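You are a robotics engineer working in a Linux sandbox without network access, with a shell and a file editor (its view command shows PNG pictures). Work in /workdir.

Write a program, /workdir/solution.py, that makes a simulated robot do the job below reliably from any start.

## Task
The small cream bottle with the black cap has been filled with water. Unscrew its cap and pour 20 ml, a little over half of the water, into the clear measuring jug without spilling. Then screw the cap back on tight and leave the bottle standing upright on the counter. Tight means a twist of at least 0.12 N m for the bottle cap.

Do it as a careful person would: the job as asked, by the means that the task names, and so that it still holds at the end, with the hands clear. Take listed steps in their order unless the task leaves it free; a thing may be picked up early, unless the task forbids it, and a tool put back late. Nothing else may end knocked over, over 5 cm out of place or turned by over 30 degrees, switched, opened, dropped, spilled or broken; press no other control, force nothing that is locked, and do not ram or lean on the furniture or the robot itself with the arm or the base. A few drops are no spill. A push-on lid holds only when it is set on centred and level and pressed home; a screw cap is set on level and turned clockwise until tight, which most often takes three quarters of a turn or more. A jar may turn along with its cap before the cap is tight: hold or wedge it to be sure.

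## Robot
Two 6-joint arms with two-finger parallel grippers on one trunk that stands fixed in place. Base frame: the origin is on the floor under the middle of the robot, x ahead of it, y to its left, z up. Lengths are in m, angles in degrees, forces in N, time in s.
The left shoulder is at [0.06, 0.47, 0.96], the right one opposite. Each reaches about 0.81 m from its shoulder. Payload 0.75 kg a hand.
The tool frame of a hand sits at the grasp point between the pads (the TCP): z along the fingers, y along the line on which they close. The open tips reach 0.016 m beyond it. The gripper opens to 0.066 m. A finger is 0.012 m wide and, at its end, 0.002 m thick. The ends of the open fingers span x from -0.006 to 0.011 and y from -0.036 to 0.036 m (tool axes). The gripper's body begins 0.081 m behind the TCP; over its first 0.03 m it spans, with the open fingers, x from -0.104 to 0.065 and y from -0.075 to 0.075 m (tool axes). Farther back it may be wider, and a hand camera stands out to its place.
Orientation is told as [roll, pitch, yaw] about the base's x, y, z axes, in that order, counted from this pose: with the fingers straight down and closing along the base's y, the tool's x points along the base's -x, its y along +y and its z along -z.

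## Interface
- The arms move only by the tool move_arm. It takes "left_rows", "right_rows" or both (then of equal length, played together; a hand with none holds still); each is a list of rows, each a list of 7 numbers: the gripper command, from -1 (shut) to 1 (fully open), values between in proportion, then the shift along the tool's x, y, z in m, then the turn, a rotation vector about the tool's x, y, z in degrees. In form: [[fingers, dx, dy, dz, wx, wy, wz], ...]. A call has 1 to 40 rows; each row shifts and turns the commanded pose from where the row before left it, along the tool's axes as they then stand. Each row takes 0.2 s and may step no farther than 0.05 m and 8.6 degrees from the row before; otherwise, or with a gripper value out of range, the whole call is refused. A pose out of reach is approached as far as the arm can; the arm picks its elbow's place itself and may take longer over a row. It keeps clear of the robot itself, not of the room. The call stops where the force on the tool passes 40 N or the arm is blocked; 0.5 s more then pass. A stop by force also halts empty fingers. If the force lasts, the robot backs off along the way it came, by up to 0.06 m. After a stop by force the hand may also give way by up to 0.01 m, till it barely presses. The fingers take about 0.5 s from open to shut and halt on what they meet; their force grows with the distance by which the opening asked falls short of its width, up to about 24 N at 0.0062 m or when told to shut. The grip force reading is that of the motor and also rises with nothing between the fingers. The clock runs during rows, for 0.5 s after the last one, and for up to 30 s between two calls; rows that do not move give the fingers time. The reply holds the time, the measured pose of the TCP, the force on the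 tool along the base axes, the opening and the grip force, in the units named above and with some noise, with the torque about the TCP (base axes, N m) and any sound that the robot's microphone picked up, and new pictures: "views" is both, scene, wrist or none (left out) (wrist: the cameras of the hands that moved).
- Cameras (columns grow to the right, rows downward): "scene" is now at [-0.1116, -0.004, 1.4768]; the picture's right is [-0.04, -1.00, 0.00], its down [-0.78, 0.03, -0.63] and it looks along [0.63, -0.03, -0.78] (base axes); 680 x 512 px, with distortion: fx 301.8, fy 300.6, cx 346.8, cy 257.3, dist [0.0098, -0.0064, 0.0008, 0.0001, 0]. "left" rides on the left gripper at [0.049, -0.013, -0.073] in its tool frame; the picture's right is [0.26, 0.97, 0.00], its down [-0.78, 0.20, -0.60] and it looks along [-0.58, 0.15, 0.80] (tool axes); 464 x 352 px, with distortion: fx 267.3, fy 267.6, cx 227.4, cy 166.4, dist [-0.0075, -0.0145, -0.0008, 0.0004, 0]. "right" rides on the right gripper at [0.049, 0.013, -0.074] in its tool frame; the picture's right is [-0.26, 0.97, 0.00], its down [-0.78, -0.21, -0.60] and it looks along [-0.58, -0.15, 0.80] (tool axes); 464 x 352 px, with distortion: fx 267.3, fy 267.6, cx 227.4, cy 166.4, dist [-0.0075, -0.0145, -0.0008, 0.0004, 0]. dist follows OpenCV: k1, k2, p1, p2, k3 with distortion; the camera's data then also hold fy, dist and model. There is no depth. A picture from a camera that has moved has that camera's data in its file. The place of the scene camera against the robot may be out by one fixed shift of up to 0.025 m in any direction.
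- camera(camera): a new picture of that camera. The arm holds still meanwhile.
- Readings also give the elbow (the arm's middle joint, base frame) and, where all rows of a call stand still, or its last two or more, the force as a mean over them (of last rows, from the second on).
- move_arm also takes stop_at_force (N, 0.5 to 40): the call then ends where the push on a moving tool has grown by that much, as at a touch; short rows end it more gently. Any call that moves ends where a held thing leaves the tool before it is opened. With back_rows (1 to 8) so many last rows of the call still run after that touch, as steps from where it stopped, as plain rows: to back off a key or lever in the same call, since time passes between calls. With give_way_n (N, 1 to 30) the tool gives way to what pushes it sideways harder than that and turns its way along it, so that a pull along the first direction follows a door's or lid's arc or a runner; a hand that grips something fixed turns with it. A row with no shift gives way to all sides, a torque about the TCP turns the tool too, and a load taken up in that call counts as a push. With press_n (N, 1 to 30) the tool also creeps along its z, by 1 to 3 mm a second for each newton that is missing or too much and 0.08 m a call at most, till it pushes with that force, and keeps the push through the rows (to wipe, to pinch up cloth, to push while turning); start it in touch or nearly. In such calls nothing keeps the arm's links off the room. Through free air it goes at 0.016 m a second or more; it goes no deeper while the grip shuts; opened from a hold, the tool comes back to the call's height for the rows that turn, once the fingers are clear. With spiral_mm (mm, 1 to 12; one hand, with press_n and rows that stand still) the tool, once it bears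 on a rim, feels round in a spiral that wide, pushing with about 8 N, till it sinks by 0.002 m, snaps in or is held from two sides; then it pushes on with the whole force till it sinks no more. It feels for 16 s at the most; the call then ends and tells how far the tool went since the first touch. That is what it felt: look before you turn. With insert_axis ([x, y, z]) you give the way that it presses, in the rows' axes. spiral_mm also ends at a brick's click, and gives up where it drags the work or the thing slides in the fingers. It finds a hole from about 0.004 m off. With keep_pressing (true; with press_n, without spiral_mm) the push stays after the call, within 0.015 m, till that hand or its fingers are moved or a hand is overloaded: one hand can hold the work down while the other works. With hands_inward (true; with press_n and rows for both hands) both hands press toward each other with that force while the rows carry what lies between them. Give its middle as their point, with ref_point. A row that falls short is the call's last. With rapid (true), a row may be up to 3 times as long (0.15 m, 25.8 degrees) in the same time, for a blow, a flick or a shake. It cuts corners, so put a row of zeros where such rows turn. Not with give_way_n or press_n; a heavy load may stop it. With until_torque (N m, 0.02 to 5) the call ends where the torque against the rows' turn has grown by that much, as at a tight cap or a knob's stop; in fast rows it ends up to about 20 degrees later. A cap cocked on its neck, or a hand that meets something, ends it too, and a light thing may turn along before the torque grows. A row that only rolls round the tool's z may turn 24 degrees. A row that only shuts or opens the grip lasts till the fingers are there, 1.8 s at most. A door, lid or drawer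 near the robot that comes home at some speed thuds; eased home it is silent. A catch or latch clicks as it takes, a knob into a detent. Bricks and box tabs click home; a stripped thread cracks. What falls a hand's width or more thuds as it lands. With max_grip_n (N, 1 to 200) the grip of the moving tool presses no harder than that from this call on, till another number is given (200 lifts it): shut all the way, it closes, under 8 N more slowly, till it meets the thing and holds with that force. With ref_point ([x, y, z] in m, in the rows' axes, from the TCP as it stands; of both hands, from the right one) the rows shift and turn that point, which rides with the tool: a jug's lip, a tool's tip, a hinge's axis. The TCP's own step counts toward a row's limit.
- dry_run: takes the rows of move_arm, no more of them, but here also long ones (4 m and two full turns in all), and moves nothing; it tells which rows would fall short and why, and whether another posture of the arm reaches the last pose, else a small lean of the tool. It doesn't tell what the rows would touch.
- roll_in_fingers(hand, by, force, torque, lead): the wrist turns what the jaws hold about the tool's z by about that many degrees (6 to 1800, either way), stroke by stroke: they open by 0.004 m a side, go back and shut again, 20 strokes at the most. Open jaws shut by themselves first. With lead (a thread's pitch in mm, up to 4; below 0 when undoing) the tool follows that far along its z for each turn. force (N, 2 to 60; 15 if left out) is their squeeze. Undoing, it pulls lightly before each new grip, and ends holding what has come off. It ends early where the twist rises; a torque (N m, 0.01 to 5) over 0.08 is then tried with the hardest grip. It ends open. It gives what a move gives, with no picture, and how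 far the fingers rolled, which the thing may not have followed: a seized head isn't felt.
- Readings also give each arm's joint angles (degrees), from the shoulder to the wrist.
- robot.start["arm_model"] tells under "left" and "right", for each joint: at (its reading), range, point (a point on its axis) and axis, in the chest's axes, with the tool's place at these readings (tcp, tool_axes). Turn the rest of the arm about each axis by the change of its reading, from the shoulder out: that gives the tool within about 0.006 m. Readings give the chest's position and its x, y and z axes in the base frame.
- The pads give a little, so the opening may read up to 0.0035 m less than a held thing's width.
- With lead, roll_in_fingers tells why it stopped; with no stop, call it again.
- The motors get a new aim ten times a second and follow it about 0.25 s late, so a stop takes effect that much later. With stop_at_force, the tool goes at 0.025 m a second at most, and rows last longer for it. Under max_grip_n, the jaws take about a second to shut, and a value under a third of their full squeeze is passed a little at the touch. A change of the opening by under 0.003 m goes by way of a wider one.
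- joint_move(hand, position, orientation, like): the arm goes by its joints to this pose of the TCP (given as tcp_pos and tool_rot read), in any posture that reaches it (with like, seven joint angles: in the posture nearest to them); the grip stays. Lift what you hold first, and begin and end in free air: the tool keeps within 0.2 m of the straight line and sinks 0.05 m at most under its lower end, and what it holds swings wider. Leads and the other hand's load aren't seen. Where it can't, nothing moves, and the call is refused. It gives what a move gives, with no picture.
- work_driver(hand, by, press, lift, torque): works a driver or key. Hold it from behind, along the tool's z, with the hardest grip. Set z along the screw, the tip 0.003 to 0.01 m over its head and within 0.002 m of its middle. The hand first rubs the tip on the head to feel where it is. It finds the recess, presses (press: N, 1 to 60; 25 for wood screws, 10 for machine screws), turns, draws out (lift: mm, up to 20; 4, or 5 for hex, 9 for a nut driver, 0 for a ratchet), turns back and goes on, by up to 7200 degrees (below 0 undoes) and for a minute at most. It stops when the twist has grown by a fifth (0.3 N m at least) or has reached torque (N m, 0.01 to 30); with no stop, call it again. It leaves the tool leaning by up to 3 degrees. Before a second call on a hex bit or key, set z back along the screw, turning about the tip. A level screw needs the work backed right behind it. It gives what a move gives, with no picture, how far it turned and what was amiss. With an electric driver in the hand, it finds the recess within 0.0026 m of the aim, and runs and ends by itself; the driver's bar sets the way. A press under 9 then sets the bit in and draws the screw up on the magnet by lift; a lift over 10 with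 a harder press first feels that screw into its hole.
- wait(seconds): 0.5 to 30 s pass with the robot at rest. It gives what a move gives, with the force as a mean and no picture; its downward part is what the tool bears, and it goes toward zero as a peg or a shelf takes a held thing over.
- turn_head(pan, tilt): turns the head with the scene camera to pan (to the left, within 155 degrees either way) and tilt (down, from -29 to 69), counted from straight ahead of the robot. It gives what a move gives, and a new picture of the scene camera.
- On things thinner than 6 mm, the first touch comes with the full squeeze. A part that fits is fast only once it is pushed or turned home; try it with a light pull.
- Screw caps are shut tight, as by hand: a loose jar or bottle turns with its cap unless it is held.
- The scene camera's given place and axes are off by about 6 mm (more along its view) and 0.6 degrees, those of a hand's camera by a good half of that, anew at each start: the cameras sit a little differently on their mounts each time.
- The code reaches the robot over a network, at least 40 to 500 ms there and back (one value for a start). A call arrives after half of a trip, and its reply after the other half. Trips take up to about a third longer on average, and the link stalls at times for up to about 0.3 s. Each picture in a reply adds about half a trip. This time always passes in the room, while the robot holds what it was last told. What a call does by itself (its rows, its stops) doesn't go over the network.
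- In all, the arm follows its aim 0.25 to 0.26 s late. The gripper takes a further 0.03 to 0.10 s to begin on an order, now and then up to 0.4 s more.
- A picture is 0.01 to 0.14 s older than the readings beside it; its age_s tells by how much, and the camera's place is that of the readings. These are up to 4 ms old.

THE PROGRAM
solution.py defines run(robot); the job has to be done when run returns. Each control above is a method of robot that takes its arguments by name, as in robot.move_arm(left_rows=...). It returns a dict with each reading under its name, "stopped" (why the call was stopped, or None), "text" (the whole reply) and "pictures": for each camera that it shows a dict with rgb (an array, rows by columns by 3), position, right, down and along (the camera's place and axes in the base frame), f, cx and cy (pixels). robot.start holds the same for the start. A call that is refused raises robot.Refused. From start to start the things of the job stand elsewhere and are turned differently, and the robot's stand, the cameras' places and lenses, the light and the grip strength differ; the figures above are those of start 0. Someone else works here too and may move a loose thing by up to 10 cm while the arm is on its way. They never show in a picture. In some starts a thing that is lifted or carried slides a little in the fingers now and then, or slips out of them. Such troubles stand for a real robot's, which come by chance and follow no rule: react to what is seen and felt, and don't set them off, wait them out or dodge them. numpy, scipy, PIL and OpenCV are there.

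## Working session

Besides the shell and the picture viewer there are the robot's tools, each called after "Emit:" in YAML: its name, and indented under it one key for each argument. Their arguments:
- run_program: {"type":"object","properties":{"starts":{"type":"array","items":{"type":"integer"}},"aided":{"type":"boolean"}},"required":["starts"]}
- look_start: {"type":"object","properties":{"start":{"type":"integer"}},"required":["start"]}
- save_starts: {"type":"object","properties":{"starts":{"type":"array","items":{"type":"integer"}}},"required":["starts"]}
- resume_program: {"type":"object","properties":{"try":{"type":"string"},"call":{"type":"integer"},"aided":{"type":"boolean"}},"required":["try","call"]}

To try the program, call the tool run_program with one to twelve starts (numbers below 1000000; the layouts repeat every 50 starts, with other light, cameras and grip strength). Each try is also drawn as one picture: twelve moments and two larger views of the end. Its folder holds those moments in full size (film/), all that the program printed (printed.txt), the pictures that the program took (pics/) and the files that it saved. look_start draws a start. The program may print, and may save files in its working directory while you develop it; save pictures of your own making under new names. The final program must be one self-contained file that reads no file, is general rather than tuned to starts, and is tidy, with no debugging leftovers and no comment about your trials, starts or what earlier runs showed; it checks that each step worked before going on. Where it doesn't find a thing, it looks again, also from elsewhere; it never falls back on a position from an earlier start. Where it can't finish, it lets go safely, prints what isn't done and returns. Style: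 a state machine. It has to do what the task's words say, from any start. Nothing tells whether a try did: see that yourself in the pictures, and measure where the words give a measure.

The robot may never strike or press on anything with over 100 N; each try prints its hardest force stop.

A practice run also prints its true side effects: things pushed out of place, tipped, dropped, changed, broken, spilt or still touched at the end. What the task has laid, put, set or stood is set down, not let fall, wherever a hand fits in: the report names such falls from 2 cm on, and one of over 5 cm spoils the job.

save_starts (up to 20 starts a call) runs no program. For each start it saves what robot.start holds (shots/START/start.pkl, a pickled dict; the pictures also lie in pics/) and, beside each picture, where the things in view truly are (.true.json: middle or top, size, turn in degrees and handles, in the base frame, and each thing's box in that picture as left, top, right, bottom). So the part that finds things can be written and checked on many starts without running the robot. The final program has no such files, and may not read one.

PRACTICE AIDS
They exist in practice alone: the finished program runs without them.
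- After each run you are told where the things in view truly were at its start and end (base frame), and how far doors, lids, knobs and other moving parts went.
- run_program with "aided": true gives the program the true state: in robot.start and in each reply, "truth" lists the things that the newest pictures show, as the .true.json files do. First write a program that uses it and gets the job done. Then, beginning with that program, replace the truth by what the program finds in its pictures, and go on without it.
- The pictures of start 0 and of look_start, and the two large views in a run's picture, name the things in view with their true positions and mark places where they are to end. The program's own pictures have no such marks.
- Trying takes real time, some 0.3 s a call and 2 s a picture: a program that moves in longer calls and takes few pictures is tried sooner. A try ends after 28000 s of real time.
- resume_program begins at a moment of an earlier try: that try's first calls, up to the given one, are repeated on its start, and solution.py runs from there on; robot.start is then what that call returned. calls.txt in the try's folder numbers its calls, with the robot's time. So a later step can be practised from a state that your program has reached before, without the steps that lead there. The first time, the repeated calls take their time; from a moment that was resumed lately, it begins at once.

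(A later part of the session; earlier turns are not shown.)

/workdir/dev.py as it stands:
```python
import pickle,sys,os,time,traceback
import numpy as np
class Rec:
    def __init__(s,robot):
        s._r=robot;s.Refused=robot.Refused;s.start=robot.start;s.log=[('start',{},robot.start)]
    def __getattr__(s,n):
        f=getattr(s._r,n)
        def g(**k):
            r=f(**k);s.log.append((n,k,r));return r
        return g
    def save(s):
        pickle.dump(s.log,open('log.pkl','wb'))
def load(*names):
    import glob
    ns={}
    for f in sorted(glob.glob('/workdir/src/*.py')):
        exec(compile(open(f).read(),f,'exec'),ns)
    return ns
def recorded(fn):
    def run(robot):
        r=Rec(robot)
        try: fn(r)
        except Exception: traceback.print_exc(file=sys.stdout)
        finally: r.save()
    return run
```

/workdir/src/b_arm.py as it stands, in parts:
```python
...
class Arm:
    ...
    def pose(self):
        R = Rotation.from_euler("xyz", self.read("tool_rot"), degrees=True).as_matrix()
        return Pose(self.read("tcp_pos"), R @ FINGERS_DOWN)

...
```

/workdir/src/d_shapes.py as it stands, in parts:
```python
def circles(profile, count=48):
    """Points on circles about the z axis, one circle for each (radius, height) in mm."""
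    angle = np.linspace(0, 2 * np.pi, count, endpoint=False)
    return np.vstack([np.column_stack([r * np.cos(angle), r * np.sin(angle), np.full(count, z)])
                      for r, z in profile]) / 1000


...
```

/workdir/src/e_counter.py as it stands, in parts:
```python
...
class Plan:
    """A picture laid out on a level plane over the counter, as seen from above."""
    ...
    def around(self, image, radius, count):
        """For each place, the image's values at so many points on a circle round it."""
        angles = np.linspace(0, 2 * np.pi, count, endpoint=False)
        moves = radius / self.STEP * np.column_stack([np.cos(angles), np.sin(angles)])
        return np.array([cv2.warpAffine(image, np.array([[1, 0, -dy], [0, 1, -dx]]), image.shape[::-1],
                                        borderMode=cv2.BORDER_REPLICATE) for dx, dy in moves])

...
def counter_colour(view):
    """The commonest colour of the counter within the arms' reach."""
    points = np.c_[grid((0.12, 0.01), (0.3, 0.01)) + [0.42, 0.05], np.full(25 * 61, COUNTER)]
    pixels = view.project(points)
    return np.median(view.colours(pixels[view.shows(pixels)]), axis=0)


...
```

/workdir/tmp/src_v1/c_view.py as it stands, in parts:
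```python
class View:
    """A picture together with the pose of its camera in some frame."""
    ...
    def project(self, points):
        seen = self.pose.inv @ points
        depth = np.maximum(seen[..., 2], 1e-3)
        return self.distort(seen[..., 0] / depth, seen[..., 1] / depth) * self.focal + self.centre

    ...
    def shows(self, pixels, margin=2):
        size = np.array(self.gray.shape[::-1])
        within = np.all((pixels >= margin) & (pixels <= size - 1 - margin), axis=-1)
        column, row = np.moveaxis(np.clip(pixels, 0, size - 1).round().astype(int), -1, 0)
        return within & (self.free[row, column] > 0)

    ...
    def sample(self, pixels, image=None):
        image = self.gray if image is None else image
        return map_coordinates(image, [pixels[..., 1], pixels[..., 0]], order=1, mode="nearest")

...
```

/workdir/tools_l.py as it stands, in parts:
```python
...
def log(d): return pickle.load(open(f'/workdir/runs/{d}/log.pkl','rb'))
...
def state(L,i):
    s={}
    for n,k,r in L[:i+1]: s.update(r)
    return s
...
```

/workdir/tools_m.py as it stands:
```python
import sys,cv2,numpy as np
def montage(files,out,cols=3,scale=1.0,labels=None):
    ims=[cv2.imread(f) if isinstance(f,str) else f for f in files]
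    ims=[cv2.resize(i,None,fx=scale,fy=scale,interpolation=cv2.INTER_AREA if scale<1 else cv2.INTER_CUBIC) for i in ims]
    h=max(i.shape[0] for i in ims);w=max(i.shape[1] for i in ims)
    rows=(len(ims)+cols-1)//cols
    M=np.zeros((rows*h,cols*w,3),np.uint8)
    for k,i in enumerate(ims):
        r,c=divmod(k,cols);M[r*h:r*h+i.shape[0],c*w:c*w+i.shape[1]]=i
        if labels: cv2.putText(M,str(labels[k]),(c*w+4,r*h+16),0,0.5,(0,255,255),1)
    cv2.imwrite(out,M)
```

```bash
cd /workdir; cat > tmp/jugsc.py <<'E'
from tools_l import *
import time
S=pickle.load(open('tmp/jugset.pkl','rb'))
res=[]
t0=time.time()
for s in S:
    v=View(s['pic']);plan=Plan(v,COUNTER)
    grey = cv2.GaussianBlur(np.log((plan.rgb[..., 2] + 10) / (plan.rgb[..., 0] + 10)), (0, 0), 1.5)
    step = plan.around(grey, JUG_FOOT + 0.004, 24) - plan.around(grey, JUG_FOOT + 0.022, 24)
    greyer = np.sort(np.clip(step, -0.1, 0.1), axis=0)[12:].mean(axis=0) / 0.1
    lines = []
    for radius in JUG_FOOT * np.array([0.985, 1.015, 1.045]):
        inner, line, outer = (plan.around(plan.light, radius + dr, 36) for dr in (-0.005, 0, 0.005))
        lines.append(np.clip(np.minimum(inner, outer) - line, -0.02, 0.04).mean(axis=0) / 0.04)
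    line=np.max(lines,axis=0);sc=np.where(plan.shown,line+.5*greyer,-9)
    cam=v.pose.p;J=np.r_[s['jug'][:2],COUNTER];J=cam+(J-cam)*1.03;J[2]=COUNTER
    d=np.linalg.norm(plan.points-J,axis=-1)
    a=np.where(d<.03,sc,-9);b=np.where(d>.04,sc,-9)
    ia=np.unravel_index(a.argmax(),a.shape);ib=np.unravel_index(b.argmax(),a.shape)
    px=v.project(plan.points[ia]+circles([(40,0),(20,0)],24));dark=np.mean(v.sample(px)<0.55*np.mean(counter_colour(v)))
    res.append((a.max(),line[ia],greyer[ia],b.max(),line[ib],greyer[ib],dark,*(plan.points[ia]-J)[:2]))
print(time.time()-t0)
R=np.array(res);np.save('tmp/jugsc.npy',R)
vis=(R[:,6]<.05)&(R[:,0]>-5)
print(vis.sum(),np.percentile(R[vis,0],[0,1,2,5,10,25,50]),np.percentile(R[:,3],[50,90,99,100]))
print('hidden',np.sort(R[~vis&(R[:,0]>-5),0]).round(2))
for k in np.where(vis)[0][np.argsort(R[vis,0])][:25]: print(S[k]['run'],S[k]['i'],S[k]['head'],R[k])
print()
for k in np.argsort(-R[:,3])[:10]: print(S[k]['run'],S[k]['i'],S[k]['head'],R[k])
E
./py tmp/jugsc.py
```

```text
555.1724631786346
608 [0.271 0.305 0.361 0.477 0.698 1.186 1.363] [0.672 0.777 1.427 1.492]
hidden [0.05 0.26 0.28 0.28 0.29 0.32 0.33 0.38 0.4  0.41 0.43 0.44 0.44 0.45 0.45 0.45 0.46 0.46 0.47 0.47 0.48 0.48 0.5  0.51 0.52 0.52 0.52 0.53 0.53 0.54 0.54 0.55 0.55 0.56 0.56 0.57 0.58 0.58 0.58
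 0.59 0.59 0.59 0.59 0.6  0.6  0.6  0.6  0.61 0.61 0.62 0.63 0.64 0.64 0.64 0.64 0.65 0.65 0.68 0.7  0.71 0.73 0.74 0.75 0.75 0.75 0.76 0.76 0.79 0.79 0.8  0.81 0.81 0.82 0.82 0.84 0.84 0.84 0.84
 0.85 0.85 0.87 0.88 0.89 0.89 0.91 0.91 0.97 0.99 1.   1.06 1.1  1.11 1.22 1.33]
022_start19 8 {'pan': 0, 'tilt': 50} [ 0.271 -0.214  0.97   1.478  0.978  1.     0.     0.029  0.008]
022_start19 96 {'pan': 0, 'tilt': 50} [ 0.282 -0.196  0.956  1.427  0.927  1.     0.     0.029  0.008]
022_start19 98 {'pan': 0, 'tilt': 50} [ 0.284 -0.2    0.968  1.492  0.992  1.     0.     0.029  0.008]
022_start19 93 {'pan': 0, 'tilt': 50} [ 0.284 -0.198  0.963  1.47   0.97   1.     0.     0.029  0.008]
022_start19 7 {'pan': 0, 'tilt': 50} [ 0.287 -0.187  0.949  1.471  0.971  1.     0.     0.027  0.012]
022_start19 11 {'pan': 0, 'tilt': 50} [ 0.301 -0.014  0.629  1.467  0.967  1.     0.     0.003 -0.028]
022_start19 135 {'pan': 0, 'tilt': 50} [ 0.305 -0.143  0.895  1.354  0.854  1.     0.     0.027 -0.   ]
022_start19 123 {'pan': 0, 'tilt': 50} [ 0.307 -0.179  0.973  1.416  0.916  1.     0.     0.029  0.008]
022_start19 109 {'pan': 0, 'tilt': 50} [ 0.312 -0.17   0.963  1.226  0.726  1.     0.     0.027  0.012]
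022_start19 272 {'pan': 0, 'tilt': 50} [ 0.319 -0.158  0.953  1.419  0.919  1.     0.     0.029  0.004]
022_start19 248 {'pan': 0, 'tilt': 50} [ 0.328 -0.096  0.849  1.418  0.918  1.     0.     0.025 -0.002]
022_start19 247 {'pan': 0, 'tilt': 50} [ 0.333 -0.14   0.946  1.411  0.911  1.     0.     0.029 -0.   ]
022_start19 97 {'pan': -25, 'tilt': 52} [ 0.361 -0.139  1.     0.843  0.343  1.     0.     0.029  0.007]
022_start19 132 {'pan': -20, 'tilt': 45} [ 0.361 -0.139  1.     1.131  0.631  1.     0.     0.029  0.005]
022_start19 94 {'pan': -25, 'tilt': 52} [ 0.386 -0.114  1.     0.896  0.396  1.     0.     0.029  0.007]
022_start19 106 {'pan': -20, 'tilt': 45} [ 0.387 -0.105  0.984  0.922  0.422  1.     0.     0.029  0.003]
027_start52 87 {'pan': -25, 'tilt': 52} [ 0.402 -0.098  1.     0.702  0.248  0.907  0.    -0.004 -0.03 ]
027_start63 9 {'pan': -25, 'tilt': 52} [ 0.417 -0.083  1.     0.653  0.153  1.     0.    -0.003 -0.028]
022_start19 120 {'pan': -20, 'tilt': 45} [ 0.422 -0.077  0.997  1.148  0.648  1.     0.     0.029  0.005]
027_start52 103 {'pan': 0, 'tilt': 50} [ 0.443 -0.057  1.     0.568  0.086  0.964  0.    -0.001 -0.028]
027_start63 8 {'pan': 0, 'tilt': 50} [ 0.446 -0.054  1.     0.659  0.159  1.     0.     0.001 -0.029]
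027_start52 7 {'pan': 0, 'tilt': 50} [ 0.448 -0.052  1.     0.676  0.249  0.853  0.    -0.001 -0.028]
027_start63 92 {'pan': -25, 'tilt': 52} [ 0.452 -0.048  1.     0.686  0.391  0.589  0.    -0.001 -0.028]
027_start63 119 {'pan': 0, 'tilt': 50} [ 0.454 -0.046  1.     0.681  0.246  0.871  0.     0.001 -0.029]
027_start63 91 {'pan': 0, 'tilt': 50} [ 0.455 -0.045  1.     0.613  0.113  1.     0.     0.001 -0.029]

022_start19 98 {'pan': 0, 'tilt': 50} [ 0.284 -0.2    0.968  1.492  0.992  1.     0.     0.029  0.008]
022_start19 8 {'pan': 0, 'tilt': 50} [ 0.271 -0.214  0.97   1.478  0.978  1.     0.     0.029  0.008]
022_start19 7 {'pan': 0, 'tilt': 50} [ 0.287 -0.187  0.949  1.471  0.971  1.     0.     0.027  0.012]
022_start19 93 {'pan': 0, 'tilt': 50} [ 0.284 -0.198  0.963  1.47   0.97   1.     0.     0.029  0.008]
022_start19 11 {'pan': 0, 'tilt': 50} [ 0.301 -0.014  0.629  1.467  0.967  1.     0.     0.003 -0.028]
022_start20 143 {'pan': -25, 'tilt': 52} [ 0.549  0.061  0.976  1.45   0.95   1.     0.    -0.017 -0.023]
022_start20 155 {'pan': -20, 'tilt': 45} [ 0.507  0.017  0.981  1.432  0.932  1.     0.    -0.016 -0.013]
022_start19 96 {'pan': 0, 'tilt': 50} [ 0.282 -0.196  0.956  1.427  0.927  1.     0.     0.029  0.008]
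022_start19 272 {'pan': 0, 'tilt': 50} [ 0.319 -0.158  0.953  1.419  0.919  1.     0.     0.029  0.004]
022_start19 248 {'pan': 0, 'tilt': 50} [ 0.328 -0.096  0.849  1.418  0.918  1.     0.     0.025 -0.002]
```

```bash
cd /workdir; cat > tmp/jugsc2.py <<'E'
from tools_l import *
import time
cv2.setNumThreads(1)
S=pickle.load(open('tmp/jugset.pkl','rb'));R=np.load('tmp/jugsc.npy')
part=int(sys.argv[1])
def maps(plan):
    grey = cv2.GaussianBlur(np.log((plan.rgb[..., 2] + 10) / (plan.rgb[..., 0] + 10)), (0, 0), 1.5)
    step = plan.around(grey, JUG_FOOT + 0.004, 24) - plan.around(grey, JUG_FOOT + 0.022, 24)
    greyer = np.sort(np.clip(step, -0.1, 0.1), axis=0)[12:].mean(axis=0) / 0.1
    A=[];B=[];Cc=[];Dd=[]
    for radius in JUG_FOOT * np.array([0.985, 1.015, 1.045]):
        inner, line, outer = (plan.around(plan.light, radius + dr, 36) for dr in (-0.005, 0, 0.005))
        a,b=inner-line,outer-line
        A.append(np.clip(np.minimum(a,b), -0.02, 0.04).mean(axis=0) / 0.04)
        B.append(np.minimum(np.clip(a,-.04,.04).mean(0),np.clip(b,-.04,.04).mean(0))/.04)
        Cc.append(np.clip(np.minimum(a,b), -0.02, 0.02).mean(axis=0) / 0.02)
        Dd.append(np.clip((a+b)/2-.3*np.abs(a-b), -0.025, 0.025).mean(axis=0) / 0.025)
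    return greyer,[np.max(x,axis=0) for x in (A,B,Cc,Dd)]
out={}
for k in range(part,len(S),2):
    s=S[k]
    if R[k,0]>1.3 and k%7>1: continue
    v=View(s['pic']);plan=Plan(v,COUNTER);g,M=maps(plan)
    out[k]=(plan.shown,g.astype('f2'),[m.astype('f2') for m in M])
pickle.dump(out,open(f'tmp/jugmaps{part}.pkl','wb'))
E
(./py tmp/jugsc2.py 0 & ./py tmp/jugsc2.py 1; wait); ls -la tmp/jugmaps*
```

```text
-rw-r--r-- 1 agent agent 476741750 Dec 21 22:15 tmp/jugmaps0.pkl
-rw-r--r-- 1 agent agent 455266901 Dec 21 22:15 tmp/jugmaps1.pkl
```

```bash
cd /workdir; cat > tmp/jugsc3.py <<'E'
from tools_l import *
S=pickle.load(open('tmp/jugset.pkl','rb'));R=np.load('tmp/jugsc.npy')
M={};[M.update(pickle.load(open(f'tmp/jugmaps{p}.pkl','rb'))) for p in (0,1)]
x, y = np.meshgrid(np.arange(0.1, 0.74, .002), np.arange(-0.6, 0.62, .002), indexing="ij");P=np.stack([x,y],-1)
best={}
for k,(sh,g,ms) in M.items():
    sc=np.where(sh,ms[0].astype('f4')+.5*g,-9);key=(S[k]['run'],tuple(S[k]['jug'].round(2)))
    if sc.max()>best.get(key,(0.9,))[0]: best[key]=(sc.max(),P[np.unravel_index(sc.argmax(),sc.shape)])
rows=[];ks=[]
for k,(sh,g,ms) in M.items():
    key=(S[k]['run'],tuple(S[k]['jug'].round(2)))
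    if key not in best: continue
    d=np.linalg.norm(P-best[key][1],axis=-1)
    v=View(S[k]['pic']);px=v.project(np.r_[best[key][1],COUNTER]+circles([(40,0),(20,0)],24));dark=np.mean(v.sample(px)<0.55*np.mean(counter_colour(v)))
    row=[dark if v.shows(px).all() else 1]
    for m in ms:
        sc=np.where(sh,m.astype('f4')+.5*g,-9);row+=[sc[d<.012].max(),sc[d>.03].max(),sc[(d>.03)&(d<.1)].max()]
    rows.append(row);ks.append(k)
Q=np.array(rows);vis=Q[:,0]<.03;print(len(Q),vis.sum())
for j in range(4):
    print('ABCD'[j],np.percentile(Q[vis,1+3*j],[0,1,2,5,10,25,50]),np.percentile(Q[:,2+3*j],[50,90,99,100]),np.percentile(Q[:,3+3*j],[50,90,99,100]))
ks=np.array(ks)
for i in np.where(vis)[0][np.argsort(Q[vis,1])][:12]: print(S[ks[i]]['run'],S[ks[i]]['i'],S[ks[i]]['head'],Q[i])
for i in np.argsort(-Q[:,2])[:6]: print(S[ks[i]]['run'],S[ks[i]]['i'],S[ks[i]]['head'],Q[i])
E
./py tmp/jugsc3.py
```

```text
434 340
A [0.712 0.729 0.756 0.8   0.951 1.209 1.321] [0.665 0.749 0.809 0.857] [0.451 0.607 0.733 0.766]
B [0.692 0.872 0.889 0.935 1.046 1.254 1.35 ] [0.786 0.849 0.908 0.927] [0.61  0.733 0.831 0.852]
C [0.62  0.639 0.654 0.734 0.941 1.242 1.354] [0.517 0.621 0.694 0.719] [0.359 0.499 0.651 0.699]
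D [0.717 0.767 0.796 0.87  1.04  1.297 1.395] [0.684 0.792 0.894 0.95 ] [0.513 0.656 0.778 0.829]
028_start55 227 {'pan': 0, 'tilt': 50} [0.    0.712 0.575 0.387 0.894 0.693 0.564 0.628 0.424 0.274 0.794 0.564 0.417]
028_start55 164 {'pan': -25, 'tilt': 52} [0.    0.716 0.526 0.503 0.84  0.715 0.676 0.641 0.462 0.462 0.717 0.61  0.61 ]
022_start23 90 {'pan': 0, 'tilt': 50} [0.    0.724 0.689 0.525 0.692 0.823 0.624 0.636 0.507 0.423 0.725 0.649 0.487]
028_start55 221 {'pan': 0, 'tilt': 50} [0.    0.728 0.589 0.471 0.936 0.667 0.609 0.695 0.404 0.382 0.894 0.586 0.48 ]
028_start55 342 {'pan': 0, 'tilt': 50} [0.    0.732 0.591 0.388 0.903 0.675 0.583 0.662 0.458 0.289 0.766 0.612 0.422]
028_start55 194 {'pan': 0, 'tilt': 50} [0.    0.737 0.522 0.417 0.871 0.651 0.576 0.639 0.391 0.34  0.784 0.534 0.492]
028_start55 222 {'pan': -25, 'tilt': 52} [0.    0.755 0.506 0.426 0.914 0.693 0.645 0.64  0.369 0.325 0.742 0.544 0.524]
028_start55 215 {'pan': -25, 'tilt': 52} [0.    0.757 0.55  0.391 0.865 0.765 0.584 0.62  0.426 0.273 0.77  0.556 0.44 ]
028_start55 165 {'pan': -25, 'tilt': 52} [0.    0.759 0.549 0.462 0.908 0.727 0.685 0.654 0.421 0.385 0.8   0.563 0.556]
028_start55 187 {'pan': -25, 'tilt': 52} [0.    0.762 0.536 0.433 0.909 0.667 0.635 0.654 0.449 0.382 0.797 0.588 0.538]
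028_start55 163 {'pan': 0, 'tilt': 50} [0.    0.764 0.509 0.379 0.934 0.672 0.555 0.7   0.407 0.251 0.843 0.544 0.463]
028_start55 370 {'pan': 0, 'tilt': 50} [0.    0.769 0.551 0.432 0.912 0.699 0.577 0.732 0.422 0.347 0.871 0.614 0.516]
027_start58 92 {'pan': -25, 'tilt': 52} [0.5   0.763 0.857 0.677 0.897 0.848 0.76  0.71  0.689 0.654 0.857 0.824 0.751]
028_start29 306 {'pan': -10, 'tilt': 64} [0.    1.187 0.842 0.442 1.237 0.812 0.654 1.18  0.719 0.377 1.294 0.82  0.516]
028_start64 90 {'pan': -25, 'tilt': 52} [0.917 0.536 0.827 0.65  0.626 0.799 0.739 0.329 0.682 0.517 0.523 0.82  0.681]
021_start3 103 {'pan': -20, 'tilt': 45} [0.    1.494 0.811 0.533 1.494 0.909 0.654 1.5   0.696 0.458 1.5   0.886 0.562]
028_start55 198 {'pan': 0, 'tilt': 50} [0.583 0.46  0.81  0.441 0.633 0.813 0.578 0.394 0.614 0.374 0.476 0.673 0.494]
028_start57 109 {'pan': 0, 'tilt': 50} [0.    1.403 0.806 0.476 1.408 0.848 0.658 1.422 0.628 0.418 1.425 0.757 0.535]
```

```bash
cd /workdir; rm tmp/jugmaps*.pkl; ls -d runs/*start15; for d in runs/0[01]*start15; do echo $d; cut -c1-200 $d/out.txt | tail -12; cat $d/printed.txt | tail -3; done; df -h /workdir | tail -1
```

```text
runs/020_start15
runs/022_start15
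runs/0[01]*start15
/dev/vda        252G  6.3G   75G   8% /cut: 'runs/0[01]*start15/out.txt': No such file or directory
cat: 'runs/0[01]*start15/printed.txt': No such file or directory
```

```bash
cd /workdir; cut -c1-200 runs/020_start15/out.txt | head -24; cat > tmp/x.py <<'E'
from tools_l import *
Lg=log('020_start15')
for i in range(len(Lg)-8,len(Lg)):
    st=state(Lg,i);print(i,Lg[i][0],st['time'],st['left_tcp_pos'],st['left_finger_gap'],Lg[i][2]['stopped'],[(t['centre'],t.get('tilt')) for t in Lg[i][2].get('truth',[]) if 'shower' in t['name']],[l for l in Lg[i][2]['text'].split('\n') if 'heard' in l], len(Lg[i][1].get('left_rows',[])))
E
./py tmp/x.py; grep -l "left the\|leaves\|heard" runs/*/out.txt
```

```text
4 == survey t 5.0 ([0.356 0.245 0.845] 0 132)
5 jug [0.386 -0.155 0.800] -0.01092
6 bottle [0.367 0.260 0.893] 1.004
6 == pick_up t 10.2 ([0.356 0.245 0.845] 0 132)
8 fits (([358.2 236.3 890.7][0.009 0.005 1.000] 0.9889))
9 jug [0.385 -0.154 0.800] -0.01208
9 style (0 0)
14 cap [2.8 -0.8 71.6][-0.023 0.023 -0.999] 0.9
18 cap [0.4 0.2 30.1][-0.003 0.023 -1.000] 0.9778
28 cap [1.083 0.466 0.966][0.014 0.024 -1.000] 0.9778
29 gap 0.0222
30 move_arm STOP stopped in row 10 (left hand): the held thing left the tool; the commanded pose is now the measured one
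Traceback (most recent call last):
  File "/workdir/dev.py", line 22, in run
    try: fn(r)
         ~~^^^
  File "solution.py", line 8, in run
    while s!='done': s=getattr(j,s)();j.mark(s)
                       ~~~~~~~~~~~~^^
  File "/workdir/src/g_job.py", line 137, in pick_up
    hand.line(hand.aim.shifted(0.05 * Z), 0.01)
    ~~~~~~~~~^^^^^^^^^^^^^^^^^^^^^^^^^^^^^^^^^^
  File "/workdir/src/b_arm.py", line 118, in line
    return self.follow(lambda part: start.toward(goal, part), step, spin, **options)
23 move_arm 38.7 [0.3557, 0.2393, 0.8955] 0.0501 None [([0.356, 0.245, 0.845], 0)] [] 3
24 move_arm 40.1 [0.3535, 0.2411, 0.8916] 0.0501 None [([0.356, 0.245, 0.845], 0)] [] 3
25 move_arm 41.5 [0.3561, 0.24, 0.8947] 0.0501 None [([0.356, 0.245, 0.845], 0)] [] 3
26 move_arm 42.8 [0.3555, 0.2405, 0.8943] 0.0501 None [([0.356, 0.245, 0.845], 0)] [] 3
27 move_arm 44.2 [0.3554, 0.2407, 0.8941] 0.0501 None [([0.356, 0.245, 0.845], 0)] [] 3
28 camera 44.2 [0.3554, 0.2407, 0.8941] 0.0501 None [([0.356, 0.245, 0.845], 0)] [] 0
29 move_arm 46.6 [0.3554, 0.2409, 0.894] 0.0222 None [([0.356, 0.245, 0.845], 0)] [] 2
30 move_arm 50.1 [0.3541, 0.2427, 0.9324] 0.0003 stopped in row 10 (left hand): the held thing left the tool; the commanded pose is now the measured one [([0.353, 0.245, 0.845], 0)] [] 10
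runs/008_start2/out.txt
runs/020_start15/out.txt
runs/030_start29/out.txt
```

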